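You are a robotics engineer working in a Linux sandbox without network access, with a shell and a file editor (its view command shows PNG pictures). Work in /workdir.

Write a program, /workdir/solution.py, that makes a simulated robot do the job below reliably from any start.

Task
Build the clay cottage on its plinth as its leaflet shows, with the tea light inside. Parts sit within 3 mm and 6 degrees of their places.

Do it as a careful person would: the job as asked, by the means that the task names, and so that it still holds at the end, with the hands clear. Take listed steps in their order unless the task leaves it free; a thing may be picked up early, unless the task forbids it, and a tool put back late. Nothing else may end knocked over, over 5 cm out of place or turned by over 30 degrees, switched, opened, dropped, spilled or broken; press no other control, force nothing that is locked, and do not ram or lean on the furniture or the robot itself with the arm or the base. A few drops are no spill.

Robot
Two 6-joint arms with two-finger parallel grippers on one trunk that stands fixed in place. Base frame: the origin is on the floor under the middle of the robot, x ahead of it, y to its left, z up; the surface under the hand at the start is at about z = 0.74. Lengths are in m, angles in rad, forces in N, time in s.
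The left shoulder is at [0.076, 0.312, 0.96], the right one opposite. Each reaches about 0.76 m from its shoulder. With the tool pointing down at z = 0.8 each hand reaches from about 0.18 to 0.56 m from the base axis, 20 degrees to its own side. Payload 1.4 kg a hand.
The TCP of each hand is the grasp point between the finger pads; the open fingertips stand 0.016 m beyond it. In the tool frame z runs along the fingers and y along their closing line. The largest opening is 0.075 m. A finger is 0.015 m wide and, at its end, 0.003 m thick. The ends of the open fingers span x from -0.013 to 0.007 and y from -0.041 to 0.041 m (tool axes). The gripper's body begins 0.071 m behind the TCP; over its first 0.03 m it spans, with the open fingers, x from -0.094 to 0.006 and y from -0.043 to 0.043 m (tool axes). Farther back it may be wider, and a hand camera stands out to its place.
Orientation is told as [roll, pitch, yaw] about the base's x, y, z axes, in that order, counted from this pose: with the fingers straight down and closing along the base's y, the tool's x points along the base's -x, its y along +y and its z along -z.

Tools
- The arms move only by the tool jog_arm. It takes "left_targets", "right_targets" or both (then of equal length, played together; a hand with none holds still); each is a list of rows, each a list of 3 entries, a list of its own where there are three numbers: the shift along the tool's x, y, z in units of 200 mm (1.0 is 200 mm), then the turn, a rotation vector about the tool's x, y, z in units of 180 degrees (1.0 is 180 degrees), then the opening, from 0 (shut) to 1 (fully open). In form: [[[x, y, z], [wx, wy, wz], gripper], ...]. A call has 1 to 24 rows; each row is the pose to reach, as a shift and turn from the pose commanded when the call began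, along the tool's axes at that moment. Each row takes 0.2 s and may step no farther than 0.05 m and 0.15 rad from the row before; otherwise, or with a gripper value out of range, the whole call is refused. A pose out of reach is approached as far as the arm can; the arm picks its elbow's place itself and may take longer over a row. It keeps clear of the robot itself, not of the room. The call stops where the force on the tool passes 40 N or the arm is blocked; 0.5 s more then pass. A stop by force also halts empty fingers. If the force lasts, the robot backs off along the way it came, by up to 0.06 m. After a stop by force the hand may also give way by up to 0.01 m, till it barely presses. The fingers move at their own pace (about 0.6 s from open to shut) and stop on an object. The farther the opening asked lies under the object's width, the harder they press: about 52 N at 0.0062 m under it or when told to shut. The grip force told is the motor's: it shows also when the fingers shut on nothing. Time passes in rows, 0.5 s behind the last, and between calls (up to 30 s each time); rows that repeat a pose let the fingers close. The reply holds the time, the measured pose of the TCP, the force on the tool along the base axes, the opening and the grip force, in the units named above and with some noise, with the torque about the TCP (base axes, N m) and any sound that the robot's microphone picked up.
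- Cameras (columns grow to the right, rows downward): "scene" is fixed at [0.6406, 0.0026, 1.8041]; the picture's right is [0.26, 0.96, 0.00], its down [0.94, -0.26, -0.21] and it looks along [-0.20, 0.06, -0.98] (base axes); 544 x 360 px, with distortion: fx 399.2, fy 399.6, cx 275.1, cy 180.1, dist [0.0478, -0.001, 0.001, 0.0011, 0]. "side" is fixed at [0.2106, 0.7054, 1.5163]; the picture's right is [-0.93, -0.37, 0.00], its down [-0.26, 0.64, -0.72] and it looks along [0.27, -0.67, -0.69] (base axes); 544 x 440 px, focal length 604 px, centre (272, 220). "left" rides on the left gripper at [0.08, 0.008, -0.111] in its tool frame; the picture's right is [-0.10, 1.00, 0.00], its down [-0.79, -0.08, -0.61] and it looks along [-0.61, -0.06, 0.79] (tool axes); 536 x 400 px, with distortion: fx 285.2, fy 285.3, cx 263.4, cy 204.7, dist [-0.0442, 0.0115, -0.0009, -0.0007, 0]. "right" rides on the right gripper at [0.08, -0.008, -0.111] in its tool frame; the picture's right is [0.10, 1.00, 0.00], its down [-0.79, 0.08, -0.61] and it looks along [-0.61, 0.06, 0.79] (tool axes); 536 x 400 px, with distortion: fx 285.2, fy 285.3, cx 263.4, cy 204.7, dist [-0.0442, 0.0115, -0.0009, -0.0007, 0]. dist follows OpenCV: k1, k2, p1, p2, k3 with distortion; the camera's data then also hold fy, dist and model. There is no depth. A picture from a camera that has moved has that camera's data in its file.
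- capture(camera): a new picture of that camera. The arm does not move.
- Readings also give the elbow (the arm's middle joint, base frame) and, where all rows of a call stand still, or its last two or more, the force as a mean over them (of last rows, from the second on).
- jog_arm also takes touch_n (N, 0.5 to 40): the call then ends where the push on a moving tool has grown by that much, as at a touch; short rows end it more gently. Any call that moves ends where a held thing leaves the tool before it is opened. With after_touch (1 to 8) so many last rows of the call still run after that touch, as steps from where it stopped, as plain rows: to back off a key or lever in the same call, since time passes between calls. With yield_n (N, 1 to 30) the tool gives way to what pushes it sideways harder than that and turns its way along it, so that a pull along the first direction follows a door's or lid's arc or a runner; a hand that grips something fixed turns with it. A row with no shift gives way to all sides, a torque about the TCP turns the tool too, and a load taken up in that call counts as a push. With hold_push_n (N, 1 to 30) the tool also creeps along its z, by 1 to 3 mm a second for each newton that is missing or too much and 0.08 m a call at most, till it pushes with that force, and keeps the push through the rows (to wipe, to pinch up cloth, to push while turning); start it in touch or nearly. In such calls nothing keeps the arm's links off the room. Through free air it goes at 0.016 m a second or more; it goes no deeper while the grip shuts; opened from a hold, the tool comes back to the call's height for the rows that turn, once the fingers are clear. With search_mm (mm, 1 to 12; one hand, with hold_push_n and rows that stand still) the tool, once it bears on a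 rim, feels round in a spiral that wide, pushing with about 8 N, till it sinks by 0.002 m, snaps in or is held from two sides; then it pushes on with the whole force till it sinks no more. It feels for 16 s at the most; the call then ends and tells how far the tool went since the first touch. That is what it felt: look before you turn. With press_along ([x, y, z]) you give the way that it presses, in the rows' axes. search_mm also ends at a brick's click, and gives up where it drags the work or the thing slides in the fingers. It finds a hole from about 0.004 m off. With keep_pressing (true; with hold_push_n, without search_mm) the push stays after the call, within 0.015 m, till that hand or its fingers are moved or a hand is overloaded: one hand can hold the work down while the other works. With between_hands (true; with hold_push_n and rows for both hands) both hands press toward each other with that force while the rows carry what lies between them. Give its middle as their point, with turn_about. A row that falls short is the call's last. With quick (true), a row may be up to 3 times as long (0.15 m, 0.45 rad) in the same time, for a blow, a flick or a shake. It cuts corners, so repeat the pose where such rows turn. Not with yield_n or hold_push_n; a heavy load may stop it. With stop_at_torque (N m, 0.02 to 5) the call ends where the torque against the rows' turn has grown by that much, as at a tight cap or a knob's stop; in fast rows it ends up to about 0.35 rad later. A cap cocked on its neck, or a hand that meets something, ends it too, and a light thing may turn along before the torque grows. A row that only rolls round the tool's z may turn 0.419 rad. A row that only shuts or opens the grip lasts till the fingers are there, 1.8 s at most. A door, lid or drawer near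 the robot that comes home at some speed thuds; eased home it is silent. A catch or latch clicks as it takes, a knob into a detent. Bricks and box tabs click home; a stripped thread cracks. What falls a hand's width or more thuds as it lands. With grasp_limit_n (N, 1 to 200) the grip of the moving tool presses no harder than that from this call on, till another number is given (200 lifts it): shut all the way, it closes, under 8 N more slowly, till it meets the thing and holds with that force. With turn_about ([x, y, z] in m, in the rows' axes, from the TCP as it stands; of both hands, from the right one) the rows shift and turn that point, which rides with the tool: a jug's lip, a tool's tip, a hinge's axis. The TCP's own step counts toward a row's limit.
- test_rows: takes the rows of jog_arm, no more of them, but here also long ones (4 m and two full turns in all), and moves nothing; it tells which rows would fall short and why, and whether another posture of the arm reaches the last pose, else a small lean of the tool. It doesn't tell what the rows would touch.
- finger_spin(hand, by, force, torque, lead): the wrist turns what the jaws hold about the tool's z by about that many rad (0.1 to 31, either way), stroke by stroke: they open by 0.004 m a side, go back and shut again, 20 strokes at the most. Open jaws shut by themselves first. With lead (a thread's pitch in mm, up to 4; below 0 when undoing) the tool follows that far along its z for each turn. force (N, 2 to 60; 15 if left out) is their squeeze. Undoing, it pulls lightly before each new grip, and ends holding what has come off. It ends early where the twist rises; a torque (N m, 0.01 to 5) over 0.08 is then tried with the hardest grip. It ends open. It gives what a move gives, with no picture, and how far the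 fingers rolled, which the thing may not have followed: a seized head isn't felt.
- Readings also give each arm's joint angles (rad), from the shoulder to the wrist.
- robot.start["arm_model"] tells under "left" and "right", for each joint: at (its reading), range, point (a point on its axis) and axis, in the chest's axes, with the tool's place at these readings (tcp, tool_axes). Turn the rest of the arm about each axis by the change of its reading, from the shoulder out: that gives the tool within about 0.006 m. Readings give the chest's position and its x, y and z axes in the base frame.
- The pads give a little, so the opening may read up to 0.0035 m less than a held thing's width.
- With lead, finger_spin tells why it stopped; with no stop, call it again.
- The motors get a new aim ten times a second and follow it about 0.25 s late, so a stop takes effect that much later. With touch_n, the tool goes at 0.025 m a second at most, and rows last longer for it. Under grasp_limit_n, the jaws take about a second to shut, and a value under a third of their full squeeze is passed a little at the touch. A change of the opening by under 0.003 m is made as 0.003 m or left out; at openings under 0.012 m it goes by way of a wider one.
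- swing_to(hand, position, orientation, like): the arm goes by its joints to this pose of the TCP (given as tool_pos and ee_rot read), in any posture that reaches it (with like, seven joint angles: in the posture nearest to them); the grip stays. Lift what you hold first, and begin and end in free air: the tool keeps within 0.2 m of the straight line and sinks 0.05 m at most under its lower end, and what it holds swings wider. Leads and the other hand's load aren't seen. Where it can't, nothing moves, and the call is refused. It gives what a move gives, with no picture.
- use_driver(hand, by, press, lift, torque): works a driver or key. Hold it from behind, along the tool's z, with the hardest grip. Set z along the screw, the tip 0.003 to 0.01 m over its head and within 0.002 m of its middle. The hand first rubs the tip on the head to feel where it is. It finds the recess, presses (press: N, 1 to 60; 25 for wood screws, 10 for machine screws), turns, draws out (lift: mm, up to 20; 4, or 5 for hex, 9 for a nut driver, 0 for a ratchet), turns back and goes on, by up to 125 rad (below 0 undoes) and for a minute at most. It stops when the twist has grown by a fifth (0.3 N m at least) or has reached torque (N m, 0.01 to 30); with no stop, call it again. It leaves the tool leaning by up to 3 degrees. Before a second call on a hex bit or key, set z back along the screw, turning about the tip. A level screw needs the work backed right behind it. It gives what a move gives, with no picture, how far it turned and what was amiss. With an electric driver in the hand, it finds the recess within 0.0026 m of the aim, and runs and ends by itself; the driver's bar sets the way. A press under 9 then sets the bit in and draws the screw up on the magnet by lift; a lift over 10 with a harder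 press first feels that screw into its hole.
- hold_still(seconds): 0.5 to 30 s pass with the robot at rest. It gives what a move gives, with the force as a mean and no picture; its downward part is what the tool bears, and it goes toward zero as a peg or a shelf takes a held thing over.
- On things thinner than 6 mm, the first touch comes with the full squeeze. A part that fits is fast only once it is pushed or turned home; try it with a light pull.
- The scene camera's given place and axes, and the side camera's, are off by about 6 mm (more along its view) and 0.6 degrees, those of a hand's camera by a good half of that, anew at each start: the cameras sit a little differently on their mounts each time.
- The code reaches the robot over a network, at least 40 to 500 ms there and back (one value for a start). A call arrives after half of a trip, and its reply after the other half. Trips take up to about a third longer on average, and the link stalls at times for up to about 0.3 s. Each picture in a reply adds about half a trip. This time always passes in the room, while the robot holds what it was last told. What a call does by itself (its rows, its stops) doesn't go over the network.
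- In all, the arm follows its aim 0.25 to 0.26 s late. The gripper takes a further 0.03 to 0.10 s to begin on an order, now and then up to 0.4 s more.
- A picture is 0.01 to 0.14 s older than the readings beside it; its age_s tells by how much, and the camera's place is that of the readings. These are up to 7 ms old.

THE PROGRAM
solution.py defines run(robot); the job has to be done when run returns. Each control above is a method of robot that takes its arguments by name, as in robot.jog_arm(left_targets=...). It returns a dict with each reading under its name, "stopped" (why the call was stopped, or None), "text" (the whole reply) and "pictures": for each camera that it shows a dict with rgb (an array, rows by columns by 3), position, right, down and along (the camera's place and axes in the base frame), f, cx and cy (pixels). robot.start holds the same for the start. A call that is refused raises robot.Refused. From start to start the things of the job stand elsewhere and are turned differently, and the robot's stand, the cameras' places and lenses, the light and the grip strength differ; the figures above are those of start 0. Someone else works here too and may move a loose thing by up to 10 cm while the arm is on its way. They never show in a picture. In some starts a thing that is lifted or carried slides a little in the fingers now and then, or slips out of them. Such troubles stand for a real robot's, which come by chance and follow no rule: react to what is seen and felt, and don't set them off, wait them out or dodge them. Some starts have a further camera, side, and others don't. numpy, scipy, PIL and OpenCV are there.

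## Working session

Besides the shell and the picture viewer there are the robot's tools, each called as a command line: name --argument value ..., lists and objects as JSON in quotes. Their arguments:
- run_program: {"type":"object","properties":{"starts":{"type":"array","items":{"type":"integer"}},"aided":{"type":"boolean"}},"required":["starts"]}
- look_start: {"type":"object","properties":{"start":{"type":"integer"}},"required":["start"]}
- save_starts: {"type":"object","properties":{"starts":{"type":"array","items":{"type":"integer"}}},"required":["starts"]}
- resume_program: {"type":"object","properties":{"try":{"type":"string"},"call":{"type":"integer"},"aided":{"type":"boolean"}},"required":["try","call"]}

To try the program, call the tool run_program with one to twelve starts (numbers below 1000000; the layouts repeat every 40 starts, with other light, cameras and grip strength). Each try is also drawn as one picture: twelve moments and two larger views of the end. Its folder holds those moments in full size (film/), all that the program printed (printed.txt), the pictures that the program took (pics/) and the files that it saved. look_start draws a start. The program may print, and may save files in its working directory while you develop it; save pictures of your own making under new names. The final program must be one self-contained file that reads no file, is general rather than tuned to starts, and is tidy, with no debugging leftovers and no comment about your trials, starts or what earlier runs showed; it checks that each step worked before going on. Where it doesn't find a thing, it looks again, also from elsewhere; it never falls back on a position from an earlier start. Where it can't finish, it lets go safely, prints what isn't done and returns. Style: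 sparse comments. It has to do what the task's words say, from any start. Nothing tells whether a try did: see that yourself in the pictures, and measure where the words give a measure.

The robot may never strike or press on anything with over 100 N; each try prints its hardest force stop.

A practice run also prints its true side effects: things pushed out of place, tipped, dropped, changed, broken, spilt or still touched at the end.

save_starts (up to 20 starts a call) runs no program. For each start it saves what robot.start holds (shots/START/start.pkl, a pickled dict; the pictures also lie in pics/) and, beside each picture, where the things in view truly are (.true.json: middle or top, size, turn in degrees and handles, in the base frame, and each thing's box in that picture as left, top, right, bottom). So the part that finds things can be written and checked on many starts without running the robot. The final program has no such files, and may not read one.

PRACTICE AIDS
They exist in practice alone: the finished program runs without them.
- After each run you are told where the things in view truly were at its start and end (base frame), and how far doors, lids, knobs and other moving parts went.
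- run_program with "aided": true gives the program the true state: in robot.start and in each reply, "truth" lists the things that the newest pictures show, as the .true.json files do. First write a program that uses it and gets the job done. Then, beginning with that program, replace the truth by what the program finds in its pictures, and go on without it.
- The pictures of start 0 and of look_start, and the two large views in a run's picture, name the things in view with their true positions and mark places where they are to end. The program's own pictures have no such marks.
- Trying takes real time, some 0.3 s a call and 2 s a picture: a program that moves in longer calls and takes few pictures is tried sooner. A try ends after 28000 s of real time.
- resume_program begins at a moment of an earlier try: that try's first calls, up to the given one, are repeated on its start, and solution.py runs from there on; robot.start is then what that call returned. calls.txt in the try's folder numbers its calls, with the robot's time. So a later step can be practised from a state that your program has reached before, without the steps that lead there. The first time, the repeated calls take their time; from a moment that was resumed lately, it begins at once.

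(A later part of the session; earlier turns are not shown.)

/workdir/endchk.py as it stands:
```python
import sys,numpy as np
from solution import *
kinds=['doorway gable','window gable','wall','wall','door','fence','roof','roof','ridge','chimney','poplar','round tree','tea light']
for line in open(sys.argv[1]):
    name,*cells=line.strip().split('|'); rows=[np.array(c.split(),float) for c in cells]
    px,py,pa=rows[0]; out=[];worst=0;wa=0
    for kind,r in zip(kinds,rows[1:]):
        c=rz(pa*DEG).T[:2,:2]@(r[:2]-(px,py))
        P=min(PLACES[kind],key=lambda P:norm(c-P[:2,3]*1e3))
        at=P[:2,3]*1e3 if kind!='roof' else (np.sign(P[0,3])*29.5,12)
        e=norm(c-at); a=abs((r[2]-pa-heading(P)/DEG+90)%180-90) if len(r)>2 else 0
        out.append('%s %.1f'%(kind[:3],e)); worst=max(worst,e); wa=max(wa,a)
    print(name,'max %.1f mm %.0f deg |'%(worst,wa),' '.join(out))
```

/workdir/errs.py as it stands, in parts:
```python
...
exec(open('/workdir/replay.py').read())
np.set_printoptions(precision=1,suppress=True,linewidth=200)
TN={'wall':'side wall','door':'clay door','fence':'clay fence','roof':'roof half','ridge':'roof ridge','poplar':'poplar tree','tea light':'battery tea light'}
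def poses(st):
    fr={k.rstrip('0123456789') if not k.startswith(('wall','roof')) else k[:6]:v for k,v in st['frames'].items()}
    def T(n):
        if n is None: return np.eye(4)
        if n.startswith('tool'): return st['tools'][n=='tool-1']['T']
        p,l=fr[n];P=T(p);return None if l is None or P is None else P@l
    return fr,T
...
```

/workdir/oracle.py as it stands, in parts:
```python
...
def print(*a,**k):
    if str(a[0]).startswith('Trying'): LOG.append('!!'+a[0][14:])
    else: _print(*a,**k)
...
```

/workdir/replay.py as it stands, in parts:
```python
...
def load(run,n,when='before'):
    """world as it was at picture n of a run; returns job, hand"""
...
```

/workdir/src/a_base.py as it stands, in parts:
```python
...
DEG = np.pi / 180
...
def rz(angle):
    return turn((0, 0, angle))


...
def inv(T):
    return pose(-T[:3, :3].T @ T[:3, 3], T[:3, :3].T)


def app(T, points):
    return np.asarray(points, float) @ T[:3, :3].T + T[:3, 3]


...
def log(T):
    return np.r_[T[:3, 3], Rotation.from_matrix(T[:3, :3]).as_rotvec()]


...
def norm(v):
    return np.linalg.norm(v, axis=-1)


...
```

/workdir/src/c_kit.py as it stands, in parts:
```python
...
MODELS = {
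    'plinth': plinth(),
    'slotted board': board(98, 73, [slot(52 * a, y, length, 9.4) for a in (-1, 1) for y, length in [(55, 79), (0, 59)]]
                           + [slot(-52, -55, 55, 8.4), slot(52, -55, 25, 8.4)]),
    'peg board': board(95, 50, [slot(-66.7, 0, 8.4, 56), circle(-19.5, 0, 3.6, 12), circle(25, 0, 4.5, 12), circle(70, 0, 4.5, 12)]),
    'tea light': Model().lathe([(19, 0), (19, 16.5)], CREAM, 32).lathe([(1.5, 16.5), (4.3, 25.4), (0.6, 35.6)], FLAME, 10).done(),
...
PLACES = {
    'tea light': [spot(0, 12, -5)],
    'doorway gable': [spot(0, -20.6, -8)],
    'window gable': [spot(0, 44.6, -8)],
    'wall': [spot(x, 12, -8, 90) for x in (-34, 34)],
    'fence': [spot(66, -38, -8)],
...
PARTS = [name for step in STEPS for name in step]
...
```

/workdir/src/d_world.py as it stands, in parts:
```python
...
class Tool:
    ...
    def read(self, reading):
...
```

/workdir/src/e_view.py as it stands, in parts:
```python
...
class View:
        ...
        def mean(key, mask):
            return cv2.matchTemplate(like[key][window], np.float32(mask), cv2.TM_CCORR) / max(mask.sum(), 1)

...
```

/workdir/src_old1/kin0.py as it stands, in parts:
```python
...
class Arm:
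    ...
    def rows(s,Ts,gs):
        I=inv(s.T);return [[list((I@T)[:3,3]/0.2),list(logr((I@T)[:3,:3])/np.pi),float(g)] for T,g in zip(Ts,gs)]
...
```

```bash
cd /workdir; cat > chk3.py <<'E'
exec(open('/workdir/errs.py').read().split("if __name__")[0])
from scipy.optimize import least_squares
acc={}
for d in sorted(sum([glob.glob('/workdir/runs/'+a+'*') for a in sys.argv[1:]],[])):
    S=pickle.load(open(d+'/log.pkl','rb'));last={}
    for e in S[-8:]:
        for n in {x['name'] for x in e['truth'] or []}:
            l=[x for x in e['truth'] if x['name']==n]
            if len(l)>=len(last.get(n,[])): last[n]=l
    fr,T=poses(S[-1]['after']);pl=last['cottage plinth'][0];B=T('plinth');rows={}
    for name in PARTS:
        kind=name.rstrip(' 12');V=MODELS[kind].verts;m=(V.min(0)+V.max(0))/2
        if T(name) is None: continue
        est=app(inv(B)@T(name),m)[:2]*1e3
        ts=[(rz(pl['yaw']*DEG).T@(np.array(t['centre'])-pl['centre']))[:2]*1e3 for t in last.get(TN.get(kind,kind),[])]
        if not ts: continue
        nom=min((app(P,m)[:2]*1e3 for P in PLACES[kind]),key=lambda c:norm(c-est))
        rows[name]=(est,min(ts,key=lambda t:norm(t-est)),nom)
    if len(rows)<12 or max(norm(r[0]-r[2]) for r in rows.values())>8: continue
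    low=[r for n,r in rows.items() if n[:4] not in('roof','ridg','chim')]
    f=lambda p,t:rz(p[2])[:2,:2]@t+p[:2]
    p=least_squares(lambda p:np.concatenate([f(p,t)-e for e,t,n in low]),np.zeros(3)).x
    out=[]
    for n,(e,t,nom) in rows.items():
        tt=f(p,t)-nom; ee=e-nom
        if n[:4]=='roof': tt[0]-=np.sign(nom[0])*-0.9;ee[0]-=np.sign(nom[0])*-0.9
        acc.setdefault(n.rstrip(' 12'),[]).append(np.r_[ee,tt])
        if n[:4] in('roof','ridg','chim') : out.append('%s e%4.1f %4.1f t%4.1f %4.1f|'%(n[:3],*ee,*tt))
    if max(norm(acc[k][-1-i][2:]) for k,i in(('roof',0),('roof',1),('ridge',0),('chimney',0)))>1.7: print(d[-11:],' '.join(out))
    acc.setdefault('shift',[]).append(np.r_[p[:2],p[:2]])
for k,v in acc.items(): v=np.array(v);print('%14s'%k,len(v),'est rms',np.sqrt((v[:,:2]**2).mean(0)).round(2),'true rms',np.sqrt((v[:,2:]**2).mean(0)).round(2),'diff rms',np.sqrt(((v[:,2:]-v[:,:2])**2).mean(0)).round(2),'mean',v.mean(0).round(2))
E
sed -i 's/precision=1/precision=2/' chk3.py; python3 chk3.py 039_ 040_ 041_
```

```text
39_start173 roo e-1.3 -1.7 t 0.2 -2.0| roo e 0.8  0.6 t-0.4  1.1| rid e-0.4 -1.2 t-0.7 -1.7| chi e-0.9 -1.9 t-0.7 -1.7|
39_start321 roo e 1.1  0.9 t-0.1  0.3| roo e-0.7 -0.3 t-0.1 -0.2| rid e 1.0  1.2 t 1.1  1.4| chi e 0.7  1.3 t 0.1  1.5|
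39_start323 roo e-0.2  0.9 t 1.0  1.1| roo e 1.2  1.0 t 0.1  0.9| rid e 1.2 -0.7 t 1.3 -0.9| chi e 1.5 -0.8 t 1.7 -0.0|
39_start327 roo e 0.4 -0.1 t-0.3  0.3| roo e-1.0 -0.5 t-0.1 -0.9| rid e-0.8  1.2 t-0.5  1.8| chi e-1.1  1.4 t-1.4  2.4|
39_start342 roo e 1.0  1.4 t-0.3  1.4| roo e-0.6  0.8 t 0.3  0.9| rid e-0.8  1.8 t-1.0  1.6| chi e-0.6  1.8 t-1.1  2.6|
39_start345 roo e-1.0  0.5 t 0.7  1.1| roo e 0.8  1.0 t 0.2  1.2| rid e 0.6  1.5 t 0.4  1.2| chi e 0.4  1.7 t 0.7  2.1|
39_start348 roo e-1.0  0.2 t-0.4 -0.1| roo e 1.0  0.5 t-0.2  0.2| rid e-1.0 -0.2 t-0.6 -0.6| chi e-1.2 -0.4 t-1.5 -0.9|
40_start360 roo e 1.5  2.6 t 0.2  2.7| roo e-0.8 -0.7 t 0.2 -0.4| rid e-0.1 -1.7 t-0.8 -1.3| chi e 0.2 -1.6 t 0.6 -1.3|
40_start364 roo e-1.0  1.0 t 0.3  1.7| roo e 1.0 -0.7 t 0.1 -0.7| rid e-0.8 -0.5 t-1.0 -0.3| chi e-0.7 -1.2 t-1.2 -1.3|
40_start365 roo e-1.3  0.8 t-0.1  1.3| roo e 0.5  0.7 t-0.8  0.7| rid e 0.3 -1.8 t 0.4 -2.1| chi e 0.6 -1.9 t 0.4 -2.1|
40_start368 roo e-1.2 -0.6 t-0.3 -1.9| roo e 0.2  1.2 t-0.0  0.9| rid e 0.2  0.5 t 0.3  0.1| chi e-0.0  0.4 t 0.3  0.1|
     tea light 35 est rms [0.4 0.5] true rms [0.4 0.5] diff rms [0.2 0.3] mean [-0.  -0.2 -0.1 -0.1]
 doorway gable 35 est rms [0.2 0.5] true rms [0.3 0.7] diff rms [0.4 0.3] mean [-0.  -0.4 -0.  -0.5]
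  window gable 35 est rms [0.2 0.3] true rms [0.3 0.5] diff rms [0.3 0.4] mean [-0.1  0.2  0.   0.4]
          wall 70 est rms [0.4 0.7] true rms [0.3 0.7] diff rms [0.4 0.3] mean [ 0.  -0.2  0.  -0.2]
         fence 35 est rms [0.2 0.2] true rms [0.3 0.4] diff rms [0.3 0.3] mean [-0.1 -0.1 -0.1 -0. ]
          door 35 est rms [0.2 0.4] true rms [0.3 0.4] diff rms [0.3 0.4] mean [-0.   0.3 -0.   0.1]
          roof 70 est rms [1.  0.8] true rms [0.3 0.9] diff rms [1.1 0.4] mean [-0.1  0.2 -0.1  0.3]
         ridge 35 est rms [0.7 0.9] true rms [0.7 1. ] diff rms [0.2 0.4] mean [ 0.2 -0.   0.2  0. ]
       chimney 35 est rms [0.8 1. ] true rms [0.8 1.1] diff rms [0.3 0.4] mean [ 0.2 -0.1  0.1  0. ]
        poplar 35 est rms [0.3 0.2] true rms [0.4 0.3] diff rms [0.3 0.2] mean [-0.1 -0.  -0.  -0. ]
    round tree 35 est rms [0.3 0.2] true rms [0.3 0.3] diff rms [0.3 0.2] mean [ 0.2 -0.   0.1 -0.1]
         shift 35 est rms [0.7 0.3] true rms [0.7 0.3] diff rms [0. 0.] mean [-0.7 -0.1 -0.7 -0.1]
```

run_program --starts '[297625,308826,320027,331228,342429,353631,364832,376033,387235,398436,409638,420839]'

```text
start 297625: the program ran to its end; ended at 1634 s after 729 calls; force stops 0; side effects: none; picture: runs/048_start297625/film.png
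truly, at the start (base frame, m): cottage plinth middle [0.487, -0.093, 0.747], turned -87.0 degrees; doorway gable middle [0.611, 0.209, 0.789], turned -91.0 degrees; window gable middle [0.609, 0.104, 0.789], turned -91.0 degrees; side wall middle [0.556, 0.209, 0.773], turned -91.0 degrees; side wall middle [0.554, 0.105, 0.773], turned -91.0 degrees; clay door middle [0.499, 0.106, 0.768], turned -91.0 degrees; clay fence middle [0.501, 0.21, 0.763], turned -91.0 degrees; roof half middle [0.576, -0.256, 0.752], turned -75.0 degrees; roof half middle [0.557, -0.379, 0.752], turned 109.0 degrees; roof ridge middle [0.417, -0.274, 0.756], turned -103.0 degrees; chimney middle [0.406, -0.32, 0.763], turned -103.0 degrees; poplar tree middle [0.396, -0.363, 0.78], turned -103.0 degrees; round tree middle [0.386, -0.407, 0.766], turned -103.0 degrees; battery tea light middle [0.36, 0.069, 0.758], turned -113.0 degrees; peg board middle [0.401, -0.339, 0.747], turned -103.0 degrees; sunflower dial middle [0.539, -0.565, 0.749], turned -80.0 degrees
truly, at the end (base frame, m): cottage plinth middle [0.387, -0.077, 0.747], turned -74.0 degrees; doorway gable middle [0.368, -0.084, 0.789], turned -74.0 degrees; window gable middle [0.431, -0.066, 0.789], turned -74.0 degrees; side wall middle [0.389, -0.042, 0.773], turned 16.0 degrees; side wall middle [0.409, -0.107, 0.773], turned 16.0 degrees; clay door middle [0.345, -0.073, 0.768], turned -164.0 degrees; clay fence middle [0.37, -0.152, 0.763], turned -74.0 degrees; roof half middle [0.391, -0.047, 0.822], turned 106.0 degrees; roof half middle [0.408, -0.103, 0.822], turned -74.0 degrees; roof ridge middle [0.399, -0.074, 0.836], turned -74.0 degrees; chimney middle [0.399, -0.074, 0.855], turned -54.0 degrees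; poplar tree middle [0.398, 0.009, 0.782], turned 106.0 degrees; round tree middle [0.436, -0.147, 0.768], turned -74.0 degrees; battery tea light middle [0.399, -0.075, 0.767], turned -27.0 degrees; clock movement middle [0.392, -0.611, 0.774], turned -98.0 degrees; peg board middle [0.401, -0.339, 0.747], turned -103.0 degrees
The cottage is built.

start 308826: the program ran to its end; ended at 1199 s after 699 calls; force stops 0; side effects: none; picture: runs/048_start308826/film.png
truly, at the start (base frame, m): cottage plinth middle [0.432, 0.02, 0.747], turned 85.0 degrees; doorway gable middle [0.53, 0.326, 0.789], turned -81.0 degrees; window gable middle [0.547, 0.223, 0.789], turned -81.0 degrees; side wall middle [0.476, 0.317, 0.773], turned -81.0 degrees; side wall middle [0.493, 0.215, 0.773], turned -81.0 degrees; clay door middle [0.438, 0.206, 0.768], turned -81.0 degrees; clay fence middle [0.422, 0.308, 0.763], turned -81.0 degrees; roof half middle [0.631, -0.261, 0.752], turned -31.0 degrees; roof half middle [0.307, -0.178, 0.752], turned -168.0 degrees; roof ridge middle [0.413, -0.153, 0.756], turned -86.0 degrees; chimney middle [0.416, -0.2, 0.763], turned -86.0 degrees; poplar tree middle [0.419, -0.245, 0.78], turned -86.0 degrees; round tree middle [0.422, -0.29, 0.766], turned -86.0 degrees; battery tea light middle [0.345, 0.253, 0.758], turned 15.0 degrees; peg board middle [0.418, -0.22, 0.747], turned -86.0 degrees; slotted board middle [0.484, 0.266, 0.747], turned -81.0 degrees
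truly, at the end (base frame, m): cottage plinth middle [0.432, 0.02, 0.747], turned 85.0 degrees; doorway gable middle [0.453, 0.019, 0.789], turned -95.0 degrees; window gable middle [0.387, 0.025, 0.789], turned -95.0 degrees; side wall middle [0.416, -0.012, 0.773], turned -5.0 degrees; side wall middle [0.423, 0.056, 0.773], turned -5.0 degrees; clay door middle [0.47, 0.001, 0.768], turned -5.0 degrees; clay fence middle [0.476, 0.083, 0.763], turned -95.0 degrees; roof half middle [0.423, 0.051, 0.822], turned 85.0 degrees; roof half middle [0.417, -0.007, 0.822], turned -95.0 degrees; roof ridge middle [0.419, 0.021, 0.836], turned -95.0 degrees; chimney middle [0.419, 0.021, 0.855], turned -115.0 degrees; poplar tree middle [0.391, -0.056, 0.782], turned 105.0 degrees; round tree middle [0.413, 0.102, 0.768], turned -35.0 degrees; battery tea light middle [0.421, 0.021, 0.767], turned -140.0 degrees; clock movement middle [0.392, -0.511, 0.774], turned -98.0 degrees; clock case middle [0.499, -0.68, 0.755], turned -90.0 degrees
Trying again: the tea light is not where it was.
The cottage is built.

start 320027: the program ran to its end; ended at 1527 s after 805 calls; force stops 0; side effects: none; picture: runs/048_start320027/film.png
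truly, at the start (base frame, m): cottage plinth middle [0.488, 0.061, 0.747], turned -85.0 degrees; doorway gable middle [0.573, 0.357, 0.789], turned -93.0 degrees; window gable middle [0.568, 0.252, 0.789], turned -93.0 degrees; side wall middle [0.518, 0.359, 0.773], turned -93.0 degrees; side wall middle [0.513, 0.255, 0.773], turned -93.0 degrees; clay door middle [0.458, 0.257, 0.768], turned -93.0 degrees; clay fence middle [0.463, 0.361, 0.763], turned -93.0 degrees; roof half middle [0.562, -0.134, 0.752], turned -82.0 degrees; roof half middle [0.662, -0.231, 0.752], turned -136.0 degrees; roof ridge middle [0.425, -0.122, 0.756], turned -95.0 degrees; chimney middle [0.421, -0.169, 0.763], turned -95.0 degrees; poplar tree middle [0.417, -0.214, 0.78], turned -95.0 degrees; round tree middle [0.413, -0.259, 0.766], turned -95.0 degrees; battery tea light middle [0.337, 0.085, 0.758], turned -109.0 degrees; peg board middle [0.419, -0.189, 0.747], turned -95.0 degrees; slotted board middle [0.515, 0.307, 0.747], turned -93.0 degrees
truly, at the end (base frame, m): cottage plinth middle [0.37, 0.037, 0.747], turned -65.0 degrees; doorway gable middle [0.352, 0.028, 0.789], turned 115.0 degrees; window gable middle [0.411, 0.056, 0.789], turned -65.0 degrees; side wall middle [0.397, 0.012, 0.773], turned -154.0 degrees; side wall middle [0.366, 0.072, 0.773], turned 25.0 degrees; clay door middle [0.328, 0.035, 0.768], turned 25.0 degrees; clay fence middle [0.364, -0.039, 0.763], turned -64.0 degrees; roof half middle [0.393, 0.015, 0.822], turned -65.0 degrees; roof half middle [0.369, 0.068, 0.822], turned 115.0 degrees; roof ridge middle [0.382, 0.041, 0.836], turned -65.0 degrees; chimney middle [0.382, 0.041, 0.855], turned -165.0 degrees; poplar tree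 middle [0.368, 0.123, 0.782], turned 56.0 degrees; round tree middle [0.43, -0.024, 0.768], turned -64.0 degrees; battery tea light middle [0.381, 0.042, 0.767], turned -95.0 degrees; clock movement middle [0.392, -0.461, 0.774], turned -98.0 degrees; clock case middle [0.499, -0.63, 0.755], turned -90.0 degrees
The cottage is built.

start 331228: the program ran to its end; ended at 1537 s after 906 calls; force stops 0; side effects: none; picture: runs/048_start331228/film.png
truly, at the start (base frame, m): cottage plinth middle [0.545, -0.058, 0.747], turned 1.0 degrees; doorway gable middle [0.641, 0.185, 0.789], turned -104.0 degrees; window gable middle [0.616, 0.083, 0.789], turned -104.0 degrees; side wall middle [0.588, 0.198, 0.773], turned -104.0 degrees; side wall middle [0.562, 0.097, 0.773], turned -104.0 degrees; clay door middle [0.509, 0.11, 0.768], turned -104.0 degrees; clay fence middle [0.534, 0.211, 0.763], turned -104.0 degrees; roof half middle [0.761, -0.376, 0.752], turned 126.0 degrees; roof half middle [0.544, -0.354, 0.752], turned 0.0 degrees; roof ridge middle [0.39, -0.209, 0.756], turned -73.0 degrees; chimney middle [0.403, -0.254, 0.763], turned -73.0 degrees; poplar tree middle [0.416, -0.297, 0.78], turned -73.0 degrees; round tree middle [0.429, -0.34, 0.766], turned -73.0 degrees; battery tea light middle [0.39, -0.027, 0.758], turned -22.0 degrees; clock movement middle [0.442, -0.611, 0.774], turned -98.0 degrees; peg board middle [0.409, -0.273, 0.747], turned -73.0 degrees
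truly, at the end (base frame, m): cottage plinth middle [0.403, -0.023, 0.747], turned -62.0 degrees; doorway gable middle [0.385, -0.033, 0.789], turned 118.0 degrees; window gable middle [0.444, -0.002, 0.789], turned -62.0 degrees; side wall middle [0.431, -0.047, 0.773], turned -152.0 degrees; side wall middle [0.398, 0.012, 0.773], turned 28.0 degrees; clay door middle [0.361, -0.027, 0.768], turned 28.0 degrees; clay fence middle [0.402, -0.1, 0.763], turned 119.0 degrees; roof half middle [0.401, 0.008, 0.822], turned 118.0 degrees; roof half middle [0.429, -0.043, 0.822], turned -62.0 degrees; roof ridge middle [0.413, -0.017, 0.836], turned -62.0 degrees; chimney middle [0.413, -0.017, 0.855], turned -142.0 degrees; poplar tree middle [0.395, 0.063, 0.782], turned -42.0 degrees; round tree middle [0.466, -0.081, 0.768], turned -122.0 degrees; battery tea light middle [0.415, -0.018, 0.767], turned -62.0 degrees; clock movement middle [0.442, -0.611, 0.774], turned -98.0 degrees; peg board middle [0.409, -0.273, 0.747], turned -73.0 degrees
The cottage is built.

start 342429: the program ran to its end; ended at 1602 s after 856 calls; force stops 0; side effects: none; picture: runs/048_start342429/film.png
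truly, at the start (base frame, m): cottage plinth middle [0.541, -0.015, 0.747], turned 7.0 degrees; doorway gable middle [0.611, 0.333, 0.789], turned -89.0 degrees; window gable middle [0.613, 0.229, 0.789], turned -89.0 degrees; side wall middle [0.556, 0.332, 0.773], turned -89.0 degrees; side wall middle [0.559, 0.228, 0.773], turned -89.0 degrees; clay door middle [0.504, 0.227, 0.768], turned -89.0 degrees; clay fence middle [0.501, 0.331, 0.763], turned -89.0 degrees; roof half middle [0.585, -0.237, 0.752], turned -108.0 degrees; roof half middle [0.348, 0.064, 0.752], turned -91.0 degrees; roof ridge middle [0.386, -0.156, 0.756], turned -105.0 degrees; chimney middle [0.374, -0.202, 0.763], turned -105.0 degrees; poplar tree middle [0.362, -0.245, 0.78], turned -105.0 degrees; round tree middle [0.351, -0.289, 0.766], turned -105.0 degrees; battery tea light middle [0.463, 0.112, 0.758], turned 174.0 degrees; peg board middle [0.369, -0.221, 0.747], turned -105.0 degrees; slotted board middle [0.557, 0.28, 0.747], turned -89.0 degrees
truly, at the end (base frame, m): cottage plinth middle [0.392, 0.005, 0.747], turned -35.0 degrees; doorway gable middle [0.381, -0.012, 0.789], turned -35.0 degrees; window gable middle [0.418, 0.042, 0.789], turned -35.0 degrees; side wall middle [0.372, 0.035, 0.773], turned -125.0 degrees; side wall middle [0.428, -0.004, 0.773], turned -125.0 degrees; clay door middle [0.357, -0.018, 0.768], turned 55.0 degrees; clay fence middle [0.425, -0.064, 0.763], turned 145.0 degrees; roof half middle [0.424, -0.002, 0.822], turned -35.0 degrees; roof half middle [0.375, 0.031, 0.822], turned 145.0 degrees; roof ridge middle [0.399, 0.015, 0.836], turned -35.0 degrees; chimney middle [0.399, 0.015, 0.855], turned -135.0 degrees; poplar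 tree middle [0.346, 0.079, 0.782], turned -75.0 degrees; round tree middle [0.473, -0.018, 0.768], turned -54.0 degrees; battery tea light middle [0.4, 0.015, 0.767], turned -81.0 degrees; clock movement middle [0.392, -0.511, 0.774], turned -98.0 degrees; clock case middle [0.499, -0.68, 0.755], turned -90.0 degrees
The cottage is built.

start 353631: the program ran to its end; ended at 1487 s after 780 calls; force stops 0; side effects: none; picture: runs/048_start353631/film.png
truly, at the start (base frame, m): cottage plinth middle [0.391, 0.089, 0.747], turned -166.0 degrees; doorway gable middle [0.42, 0.363, 0.789], turned -88.0 degrees; window gable middle [0.423, 0.259, 0.789], turned -88.0 degrees; side wall middle [0.365, 0.361, 0.773], turned -88.0 degrees; side wall middle [0.368, 0.257, 0.773], turned -88.0 degrees; clay door middle [0.313, 0.256, 0.768], turned -88.0 degrees; clay fence middle [0.31, 0.36, 0.763], turned -88.0 degrees; roof half middle [0.52, -0.162, 0.752], turned 22.0 degrees; roof half middle [0.67, -0.165, 0.752], turned -115.0 degrees; roof ridge middle [0.341, -0.112, 0.756], turned -101.0 degrees; chimney middle [0.333, -0.158, 0.763], turned -101.0 degrees; poplar tree middle [0.324, -0.202, 0.78], turned -101.0 degrees; round tree middle [0.316, -0.247, 0.766], turned -101.0 degrees; battery tea light middle [0.216, -0.111, 0.758], turned 94.0 degrees; peg board middle [0.329, -0.178, 0.747], turned -101.0 degrees; slotted board middle [0.366, 0.309, 0.747], turned -88.0 degrees
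truly, at the end (base frame, m): cottage plinth middle [0.395, 0.068, 0.747], turned 145.0 degrees; doorway gable middle [0.407, 0.086, 0.789], turned 145.0 degrees; window gable middle [0.368, 0.032, 0.789], turned -35.0 degrees; side wall middle [0.416, 0.04, 0.773], turned -125.0 degrees; side wall middle [0.36, 0.078, 0.773], turned 55.0 degrees; clay door middle [0.43, 0.091, 0.768], turned 55.0 degrees; clay fence middle [0.363, 0.138, 0.763], turned 145.0 degrees; roof half middle [0.363, 0.075, 0.822], turned 144.0 degrees; roof half middle [0.411, 0.041, 0.822], turned -36.0 degrees; roof ridge middle [0.387, 0.058, 0.836], turned 145.0 degrees; chimney middle [0.387, 0.058, 0.855], turned -96.0 degrees; poplar tree middle [0.44, -0.006, 0.782], turned 105.0 degrees; round tree middle [0.313, 0.092, 0.768], turned 105.0 degrees; battery tea light middle [0.387, 0.059, 0.767], turned 39.0 degrees; clock movement middle [0.292, -0.461, 0.774], turned -98.0 degrees; clock case middle [0.399, -0.63, 0.755], turned -90.0 degrees
Trying again: the tea light is not where it was.
Trying again: the tea light is not where it was.
The cottage is built.

start 364832: the program ran to its end; ended at 1258 s after 731 calls; force stops 0; side effects: none; picture: runs/048_start364832/film.png
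truly, at the start (base frame, m): cottage plinth middle [0.499, 0.02, 0.747], turned -90.0 degrees; doorway gable middle [0.543, 0.315, 0.789], turned -83.0 degrees; window gable middle [0.557, 0.211, 0.789], turned -83.0 degrees; side wall middle [0.489, 0.307, 0.773], turned -83.0 degrees; side wall middle [0.502, 0.204, 0.773], turned -83.0 degrees; clay door middle [0.448, 0.197, 0.768], turned -83.0 degrees; clay fence middle [0.434, 0.3, 0.763], turned -83.0 degrees; roof half middle [0.534, -0.164, 0.752], turned -122.0 degrees; roof half middle [0.754, -0.181, 0.752], turned 81.0 degrees; roof ridge middle [0.367, -0.134, 0.756], turned -95.0 degrees; chimney middle [0.363, -0.181, 0.763], turned -95.0 degrees; poplar tree middle [0.359, -0.226, 0.78], turned -95.0 degrees; round tree middle [0.356, -0.271, 0.766], turned -95.0 degrees; battery tea light middle [0.334, -0.016, 0.758], turned 165.0 degrees; peg board middle [0.361, -0.201, 0.747], turned -95.0 degrees; slotted board middle [0.496, 0.256, 0.747], turned -83.0 degrees
truly, at the end (base frame, m): cottage plinth middle [0.495, 0.021, 0.747], turned -90.0 degrees; doorway gable middle [0.474, 0.02, 0.789], turned 90.0 degrees; window gable middle [0.54, 0.02, 0.789], turned -90.0 degrees; side wall middle [0.507, 0.055, 0.773], turned 0.0 degrees; side wall middle [0.507, -0.013, 0.773], turned 0.0 degrees; clay door middle [0.456, 0.038, 0.768], turned 0.0 degrees; clay fence middle [0.457, -0.045, 0.763], turned -90.0 degrees; roof half middle [0.508, -0.009, 0.822], turned -90.0 degrees; roof half middle [0.508, 0.05, 0.822], turned 90.0 degrees; roof ridge middle [0.509, 0.02, 0.836], turned -90.0 degrees; chimney middle [0.509, 0.02, 0.855], turned -150.0 degrees; poplar tree middle [0.53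, 0.101, 0.782], turned -130.0 degrees; round tree middle [0.522, -0.06, 0.768], turned -70.0 degrees; battery tea light middle [0.507, 0.021, 0.767], turned -106.0 degrees; clock movement middle [0.392, -0.511, 0.774], turned -98.0 degrees; clock case middle [0.499, -0.68, 0.755], turned -90.0 degrees
The cottage is built.

start 376033: the program ran to its end; ended at 1666 s after 917 calls; force stops 0; side effects: none; picture: runs/048_start376033/film.png
truly, at the start (base frame, m): cottage plinth middle [0.51, 0.02, 0.747], turned -88.0 degrees; doorway gable middle [0.598, 0.304, 0.789], turned -100.0 degrees; window gable middle [0.58, 0.201, 0.789], turned -100.0 degrees; side wall middle [0.543, 0.313, 0.773], turned -100.0 degrees; side wall middle [0.526, 0.21, 0.773], turned -100.0 degrees; clay door middle [0.472, 0.219, 0.768], turned -100.0 degrees; clay fence middle [0.489, 0.322, 0.763], turned -100.0 degrees; roof half middle [0.385, 0.007, 0.752], turned -171.0 degrees; roof half middle [0.625, -0.31, 0.752], turned -91.0 degrees; roof ridge middle [0.4, -0.153, 0.756], turned -100.0 degrees; chimney middle [0.392, -0.199, 0.763], turned -100.0 degrees; poplar tree middle [0.384, -0.243, 0.78], turned -100.0 degrees; round tree middle [0.377, -0.287, 0.766], turned -100.0 degrees; battery tea light middle [0.328, 0.164, 0.758], turned -146.0 degrees; peg board middle [0.389, -0.219, 0.747], turned -100.0 degrees; slotted board middle [0.535, 0.261, 0.747], turned -100.0 degrees
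truly, at the end (base frame, m): cottage plinth middle [0.413, 0.002, 0.747], turned -63.0 degrees; doorway gable middle [0.395, -0.008, 0.789], turned 117.0 degrees; window gable middle [0.454, 0.021, 0.789], turned -63.0 degrees; side wall middle [0.41, 0.037, 0.773], turned -153.0 degrees; side wall middle [0.44, -0.024, 0.773], turned 27.0 degrees; clay door middle [0.371, -0.001, 0.768], turned -153.0 degrees; clay fence middle [0.41, -0.074, 0.763], turned 117.0 degrees; roof half middle [0.439, -0.019, 0.822], turned -63.0 degrees; roof half middle [0.412, 0.033, 0.822], turned 117.0 degrees; roof ridge middle [0.425, 0.008, 0.836], turned -63.0 degrees; chimney middle [0.426, 0.008, 0.855], turned -103.0 degrees; poplar tree middle [0.408, 0.088, 0.782], turned 16.0 degrees; round tree middle [0.474, -0.058, 0.768], turned -63.0 degrees; battery tea light middle [0.425, 0.007, 0.767], turned -50.0 degrees; clock movement middle [0.392, -0.511, 0.774], turned -98.0 degrees; clock case middle [0.499, -0.68, 0.755], turned -90.0 degrees
Trying again: the roof slipped out of the fingers.
The cottage is built.

start 387235: the program ran to its end; ended at 1285 s after 768 calls; force stops 0; side effects: none; picture: runs/048_start387235/film.png
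truly, at the start (base frame, m): cottage plinth middle [0.46, 0.038, 0.747], turned 15.0 degrees; doorway gable middle [0.638, 0.326, 0.789], turned -84.0 degrees; window gable middle [0.649, 0.222, 0.789], turned -84.0 degrees; side wall middle [0.583, 0.32, 0.773], turned -84.0 degrees; side wall middle [0.594, 0.216, 0.773], turned -84.0 degrees; clay door middle [0.54, 0.21, 0.768], turned -84.0 degrees; clay fence middle [0.528, 0.314, 0.763], turned -84.0 degrees; roof half middle [0.653, -0.066, 0.752], turned 15.0 degrees; roof half middle [0.635, -0.186, 0.752], turned 169.0 degrees; roof ridge middle [0.417, -0.172, 0.756], turned -80.0 degrees; chimney middle [0.425, -0.218, 0.763], turned -80.0 degrees; poplar tree middle [0.433, -0.263, 0.78], turned -80.0 degrees; round tree middle [0.441, -0.307, 0.766], turned -80.0 degrees; battery tea light middle [0.405, 0.172, 0.758], turned -74.0 degrees; peg board middle [0.429, -0.238, 0.747], turned -80.0 degrees
truly, at the end (base frame, m): cottage plinth middle [0.397, 0.008, 0.747], turned 57.0 degrees; doorway gable middle [0.415, -0.003, 0.789], turned -123.0 degrees; window gable middle [0.36, 0.034, 0.789], turned -123.0 degrees; side wall middle [0.369, -0.013, 0.773], turned -33.0 degrees; side wall middle [0.406, 0.044, 0.773], turned -33.0 degrees; clay door middle [0.421, -0.026, 0.768], turned -33.0 degrees; clay fence middle [0.465, 0.043, 0.763], turned -123.0 degrees; roof half middle [0.404, 0.04, 0.822], turned 57.0 degrees; roof half middle [0.371, -0.009, 0.822], turned -123.0 degrees; roof ridge middle [0.387, 0.015, 0.836], turned 56.0 degrees; chimney middle [0.387, 0.015, 0.855], turned -144.0 degrees; poplar tree middle [0.325, -0.04, 0.782], turned -124.0 degrees; round tree middle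 [0.419, 0.091, 0.768], turned -43.0 degrees; battery tea light middle [0.387, 0.015, 0.767], turned 121.0 degrees; clock movement middle [0.442, -0.511, 0.774], turned -98.0 degrees; clock case middle [0.549, -0.68, 0.755], turned -90.0 degrees
The cottage is built.

start 398436: the program ran to its end; ended at 1470 s after 806 calls; force stops 0; side effects: none; picture: runs/048_start398436/film.png
truly, at the start (base frame, m): cottage plinth middle [0.439, -0.036, 0.747], turned 75.0 degrees; doorway gable middle [0.464, 0.274, 0.789], turned -87.0 degrees; window gable middle [0.47, 0.169, 0.789], turned -87.0 degrees; side wall middle [0.409, 0.271, 0.773], turned -87.0 degrees; side wall middle [0.415, 0.167, 0.773], turned -87.0 degrees; clay door middle [0.36, 0.164, 0.768], turned -87.0 degrees; clay fence middle [0.355, 0.268, 0.763], turned -87.0 degrees; roof half middle [0.485, -0.238, 0.752], turned -80.0 degrees; roof half middle [0.204, -0.302, 0.752], turned 165.0 degrees; roof ridge middle [0.327, -0.227, 0.756], turned -88.0 degrees; chimney middle [0.329, -0.274, 0.763], turned -88.0 degrees; poplar tree middle [0.331, -0.319, 0.78], turned -88.0 degrees; round tree middle [0.333, -0.364, 0.766], turned -88.0 degrees; battery tea light middle [0.202, 0.126, 0.758], turned 58.0 degrees; peg board middle [0.33, -0.294, 0.747], turned -88.0 degrees; slotted board middle [0.412, 0.219, 0.747], turned -87.0 degrees
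truly, at the end (base frame, m): cottage plinth middle [0.397, -0.014, 0.747], turned 73.0 degrees; doorway gable middle [0.417, -0.019, 0.789], turned 74.0 degrees; window gable middle [0.354, -0.001, 0.789], turned -106.0 degrees; side wall middle [0.376, -0.042, 0.773], turned -17.0 degrees; side wall middle [0.395, 0.023, 0.773], turned -17.0 degrees; clay door middle [0.431, -0.04, 0.768], turned -17.0 degrees; clay fence middle [0.453, 0.039, 0.763], turned -106.0 degrees; roof half middle [0.395, 0.018, 0.822], turned 74.0 degrees; roof half middle [0.378, -0.038, 0.822], turned -106.0 degrees; roof ridge middle [0.386, -0.01, 0.836], turned -106.0 degrees; chimney middle [0.387, -0.01, 0.855], turned -34.0 degrees; poplar tree middle [0.342, -0.08, 0.782], turned -67.0 degrees; round tree middle [0.394, 0.071, 0.768], turned 53.0 degrees; battery tea light middle [0.386, -0.01, 0.767], turned -68.0 degrees; clock movement middle [0.292, -0.561, 0.774], turned -98.0 degrees; sunflower dial middle [0.439, -0.515, 0.749], turned -80.0 degrees
Trying again: the tea light is not where it was.
The cottage is built.

start 409638: the program ran to its end; ended at 1476 s after 722 calls; force stops 0; side effects: none; picture: runs/048_start409638/film.png
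truly, at the start (base frame, m): cottage plinth middle [0.367, 0.064, 0.747], turned 83.0 degrees; doorway gable middle [0.474, 0.376, 0.789], turned -77.0 degrees; window gable middle [0.498, 0.274, 0.789], turned -77.0 degrees; side wall middle [0.421, 0.363, 0.773], turned -77.0 degrees; side wall middle [0.444, 0.262, 0.773], turned -77.0 degrees; clay door middle [0.391, 0.249, 0.768], turned -77.0 degrees; clay fence middle [0.367, 0.35, 0.763], turned -77.0 degrees; roof half middle [0.559, -0.204, 0.752], turned 107.0 degrees; roof half middle [0.442, -0.173, 0.752], turned 177.0 degrees; roof ridge middle [0.309, -0.119, 0.756], turned -89.0 degrees; chimney middle [0.309, -0.166, 0.763], turned -89.0 degrees; poplar tree middle [0.31, -0.211, 0.78], turned -89.0 degrees; round tree middle [0.31, -0.256, 0.766], turned -89.0 degrees; battery tea light middle [0.234, 0.114, 0.758], turned 120.0 degrees; peg board middle [0.31, -0.186, 0.747], turned -89.0 degrees; slotted board middle [0.433, 0.312, 0.747], turned -77.0 degrees
truly, at the end (base frame, m): cottage plinth middle [0.367, 0.065, 0.747], turned 84.0 degrees; doorway gable middle [0.388, 0.064, 0.789], turned 84.0 degrees; window gable middle [0.322, 0.071, 0.789], turned -96.0 degrees; side wall middle [0.358, 0.101, 0.773], turned -6.0 degrees; side wall middle [0.351, 0.034, 0.773], turned -6.0 degrees; clay door middle [0.405, 0.046, 0.768], turned 174.0 degrees; clay fence middle [0.412, 0.128, 0.763], turned -96.0 degrees; roof half middle [0.358, 0.097, 0.822], turned 84.0 degrees; roof half middle [0.352, 0.038, 0.822], turned -96.0 degrees; roof ridge middle [0.355, 0.067, 0.836], turned -96.0 degrees; chimney middle [0.355, 0.066, 0.855], turned -117.0 degrees; poplar tree middle [0.325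, -0.01, 0.782], turned 124.0 degrees; round tree middle [0.349, 0.148, 0.768], turned -96.0 degrees; battery tea light middle [0.355, 0.068, 0.767], turned 5.0 degrees; clock movement middle [0.292, -0.461, 0.774], turned -98.0 degrees; clock case middle [0.399, -0.63, 0.755], turned -90.0 degrees
The cottage is built.

start 420839: the program ran to its end; ended at 1589 s after 860 calls; force stops 0; side effects: none; picture: runs/048_start420839/film.png
truly, at the start (base frame, m): cottage plinth middle [0.47, 0.031, 0.747], turned 160.0 degrees; doorway gable middle [0.618, 0.326, 0.789], turned -85.0 degrees; window gable middle [0.627, 0.222, 0.789], turned -85.0 degrees; side wall middle [0.563, 0.321, 0.773], turned -85.0 degrees; side wall middle [0.572, 0.217, 0.773], turned -85.0 degrees; clay door middle [0.518, 0.212, 0.768], turned -85.0 degrees; clay fence middle [0.508, 0.316, 0.763], turned -85.0 degrees; roof half middle [0.652, -0.019, 0.752], turned -17.0 degrees; roof half middle [0.752, -0.237, 0.752], turned 20.0 degrees; roof ridge middle [0.466, -0.121, 0.756], turned -94.0 degrees; chimney middle [0.462, -0.167, 0.763], turned -94.0 degrees; poplar tree middle [0.459, -0.212, 0.78], turned -94.0 degrees; round tree middle [0.455, -0.257, 0.766], turned -94.0 degrees; battery tea light middle [0.426, 0.303, 0.758], turned 20.0 degrees; clock movement middle [0.442, -0.511, 0.774], turned -98.0 degrees; slotted board middle [0.568, 0.269, 0.747], turned -85.0 degrees
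truly, at the end (base frame, m): cottage plinth middle [0.401, 0.023, 0.747], turned 152.0 degrees; doorway gable middle [0.41, 0.042, 0.789], turned 153.0 degrees; window gable middle [0.38, -0.016, 0.789], turned -28.0 degrees; side wall middle [0.426, -0.002, 0.773], turned -118.0 degrees; side wall middle [0.365, 0.029, 0.773], turned -118.0 degrees; clay door middle [0.434, 0.051, 0.768], turned 63.0 degrees; clay fence middle [0.36, 0.087, 0.763], turned -28.0 degrees; roof half middle [0.37, 0.027, 0.822], turned 153.0 degrees; roof half middle [0.421, -0.001, 0.822], turned -27.0 degrees; roof ridge middle [0.396, 0.014, 0.836], turned -28.0 degrees; chimney middle [0.396, 0.013, 0.855], turned -167.0 degrees; poplar tree middle [0.456, -0.044, 0.782], turned 132.0 degrees; round tree middle [0.317, 0.036, 0.768], turned 132.0 degrees; battery tea light middle [0.395, 0.013, 0.767], turned -49.0 degrees; clock movement middle [0.442, -0.511, 0.774], turned -98.0 degrees; clock case middle [0.549, -0.68, 0.755], turned -90.0 degrees
The cottage is built.
```

```bash
cd /workdir; cat > e48.txt <<'E'
297625|387 -77 -74|368 -84 -74|431 -66 -74|389 -42 16|409 -107 16|345 -73 -164|370 -152 -74|391 -47 106|408 -103 -74|399 -74 -74|399 -74|398 9|436 -147|399 -75
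308826|432 20 85|453 19 -95|387 25 -95|416 -12 -5|423 56 -5|470 1 -5|476 83 -95|423 51 85|417 -7 -95|419 21 -95|419 21|391 -56|413 102|421 21
320027|370 37 -65|352 28 115|411 56 -65|397 12 -154|366 72 25|328 35 25|364 -39 -64|393 15 -65|369 68 115|382 41 -65|382 41|368 123|430 -24|381 42
331228|403 -23 -62|385 -33 118|444 -2 -62|431 -47 -152|398 12 28|361 -27 28|402 -100 119|401 8 118|429 -43 -62|413 -17 -62|413 -17|395 63|466 -81|415 -18
342429|392 5 -35|381 -12 -35|418 42 -35|372 35 -125|428 -4 -125|357 -18 55|425 -64 145|424 -2 -35|375 31 145|399 15 -35|399 15|346 79|473 -18|400 15
353631|395 68 145|407 86 145|368 32 -35|416 40 -125|360 78 55|430 91 55|363 138 145|363 75 144|411 41 -36|387 58 145|387 58|440 -6|313 92|387 59
364832|495 21 -90|474 20 90|540 20 -90|507 55 0|507 -13 0|456 38 0|457 -45 -90|508 -9 -90|508 50 90|509 20 -90|509 20|530 101|522 -60|507 21
376033|413 2 -63|395 -8 117|454 21 -63|410 37 -153|440 -24 27|371 -1 -153|410 -74 117|439 -19 -63|412 33 117|425 8 -63|426 8|408 88|474 -58|425 7
387235|397 8 57|415 -3 -123|360 34 -123|369 -13 -33|406 44 -33|421 -26 -33|465 43 -123|404 40 57|371 -9 -123|387 15 56|387 15|325 -40|419 91|387 15
398436|397 -14 73|417 -19 74|354 -1 -106|376 -42 -17|395 23 -17|431 -40 -17|453 39 -106|395 18 74|378 -38 -106|386 -10 -106|387 -10|342 -80|394 71|386 -10
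409638|367 65 84|388 64 84|322 71 -96|358 101 -6|351 34 -6|405 46 174|412 128 -96|358 97 84|352 38 -96|355 67 -96|355 66|325 -10|349 148|355 68
420839|401 23 152|410 42 153|380 -16 -28|426 -2 -118|365 29 -118|434 51 63|360 87 -28|370 27 153|421 -1 -27|396 14 -28|396 13|456 -44|317 36|395 13
E
python3 endchk.py e48.txt; cmp solution.py runs/048_start420839/solution.py && echo same; grep -nE "open\(|pickle|truth|TODO|start [0-9]|trial" solution.py; grep -n "print(" solution.py; head -22 solution.py; python3 - <<'E'
from PIL import Image
W=Image.new('RGB',(1280,800))
for i,s in enumerate(['048_start376033','048_start353631','047_start208015','047_start264020']):
    W.paste(Image.open(f'/workdir/runs/{s}/film.png').crop((0,600,640,1000)),(640*(i%2),400*(i//2)))
W.save('/workdir/v/m.png')
E
```

```text
297625 max 1.8 mm 0 deg | doo 1.5 win 1.7 wal 1.0 wal 1.3 doo 1.1 fen 1.7 roo 1.8 roo 1.6 rid 0.6 chi 0.6 pop 0.5 rou 1.1 tea 1.4
308826 max 1.4 mm 0 deg | doo 0.9 win 1.3 wal 1.4 wal 1.1 doo 0.9 fen 0.7 roo 0.7 roo 1.4 rid 1.0 chi 1.0 pop 0.7 rou 0.9 tea 1.0
320027 max 1.9 mm 1 deg | doo 0.7 win 0.6 wal 1.9 wal 1.0 doo 0.8 fen 0.6 roo 0.5 roo 1.0 rid 1.6 chi 1.6 pop 1.3 rou 1.7 tea 0.1
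331228 max 1.8 mm 1 deg | doo 0.4 win 1.6 wal 1.5 wal 0.7 doo 0.6 fen 1.8 roo 1.4 roo 1.6 rid 0.7 chi 0.7 pop 0.8 rou 1.6 tea 1.5
342429 max 1.4 mm 0 deg | doo 0.8 win 0.6 wal 1.2 wal 1.4 doo 1.2 fen 0.7 roo 1.0 roo 0.8 rid 0.2 chi 0.2 pop 0.3 rou 0.8 tea 1.1
353631 max 1.5 mm 1 deg | doo 1.1 win 1.5 wal 1.3 wal 0.4 doo 1.2 fen 1.1 roo 1.0 roo 1.3 rid 1.1 chi 1.1 pop 1.1 rou 1.0 tea 1.4
364832 max 2.2 mm 0 deg | doo 1.1 win 1.1 wal 0.0 wal 0.0 doo 0.7 fen 0.0 roo 1.1 roo 1.1 rid 2.2 chi 2.2 pop 1.0 rou 1.0 tea 0.0
376033 max 2.4 mm 0 deg | doo 0.7 win 1.8 wal 1.9 wal 1.4 doo 0.7 fen 0.9 roo 1.9 roo 1.9 rid 1.4 chi 2.4 pop 1.3 rou 1.2 tea 1.4
387235 max 1.8 mm 1 deg | doo 0.8 win 1.8 wal 1.1 wal 1.1 doo 1.4 fen 0.4 roo 1.2 roo 1.2 rid 0.5 chi 0.5 pop 0.6 rou 1.6 tea 0.5
398436 max 1.7 mm 1 deg | doo 1.1 win 0.4 wal 1.1 wal 1.1 doo 1.7 fen 1.1 roo 0.9 roo 1.3 rid 0.7 chi 1.6 pop 1.1 rou 0.8 tea 0.7
409638 max 1.7 mm 0 deg | doo 1.3 win 1.5 wal 1.1 wal 1.6 doo 1.6 fen 1.4 roo 1.4 roo 1.1 rid 0.7 chi 0.3 pop 1.0 rou 0.8 tea 1.7
420839 max 1.7 mm 1 deg | doo 1.1 win 0.4 wal 1.7 wal 0.7 doo 0.9 fen 0.8 roo 1.0 roo 0.6 rid 1.7 chi 0.9 pop 0.7 rou 1.0 tea 0.7
same
2484:                print(f'Trying again: {trouble}.')
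2496:        print('Not in place: ' + ', '.join(missing) + '.' if missing else 'The cottage is built.')
2505:            print(f'Looking again: {trouble}.')
"""Builds the tea-light cottage on its plinth, in the order of the leaflet.

Solid models of the kit are matched to the edges in each picture. One Kalman filter holds the
places of all things together with the errors of the arms and cameras. Grasps and paths are
planned on those models, and every part is checked by eye once it has been let go.
"""
import collections
import contextlib
import copy
import functools
import itertools
import operator
import re

import cv2
import numpy as np
from scipy.linalg import block_diag
from scipy.ndimage import gaussian_filter1d
from scipy.spatial import ConvexHull
from scipy.spatial.transform import Rotation

MM = 1e-3
```

View /workdir/v/m.png

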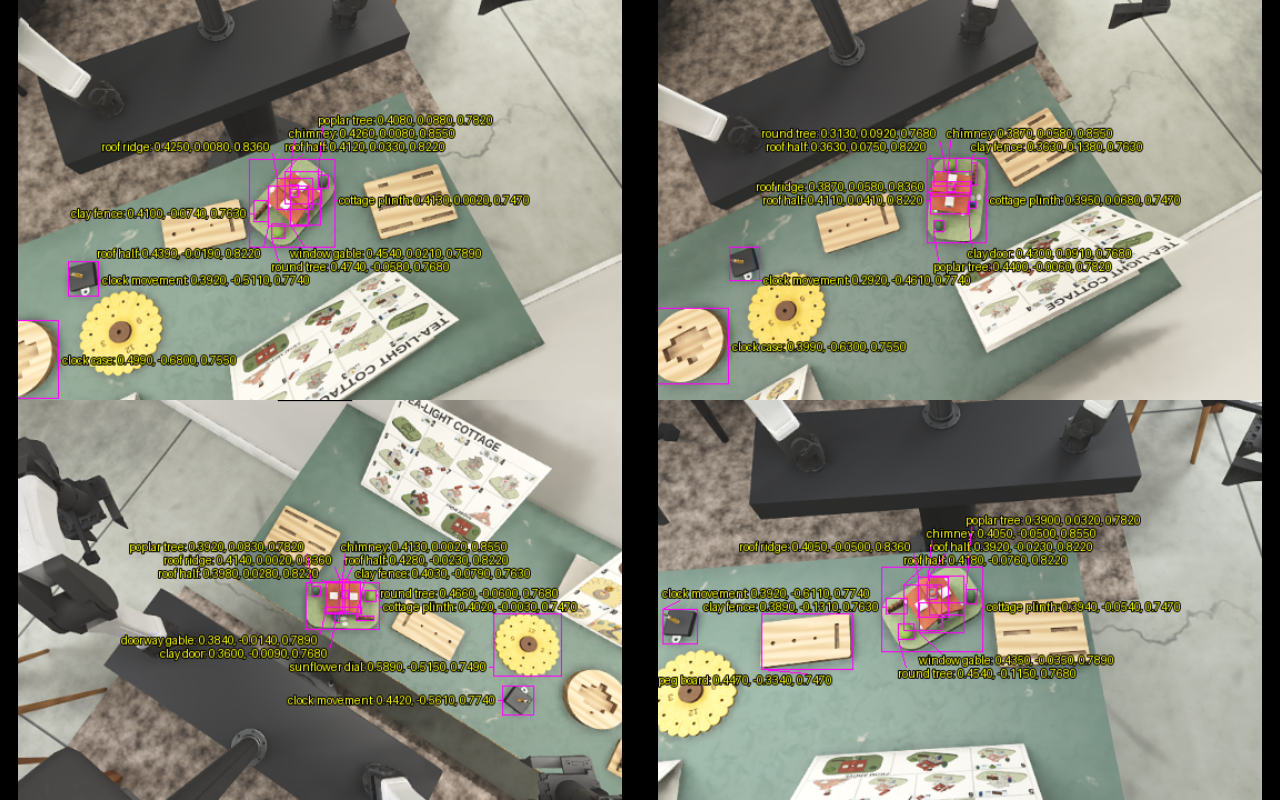

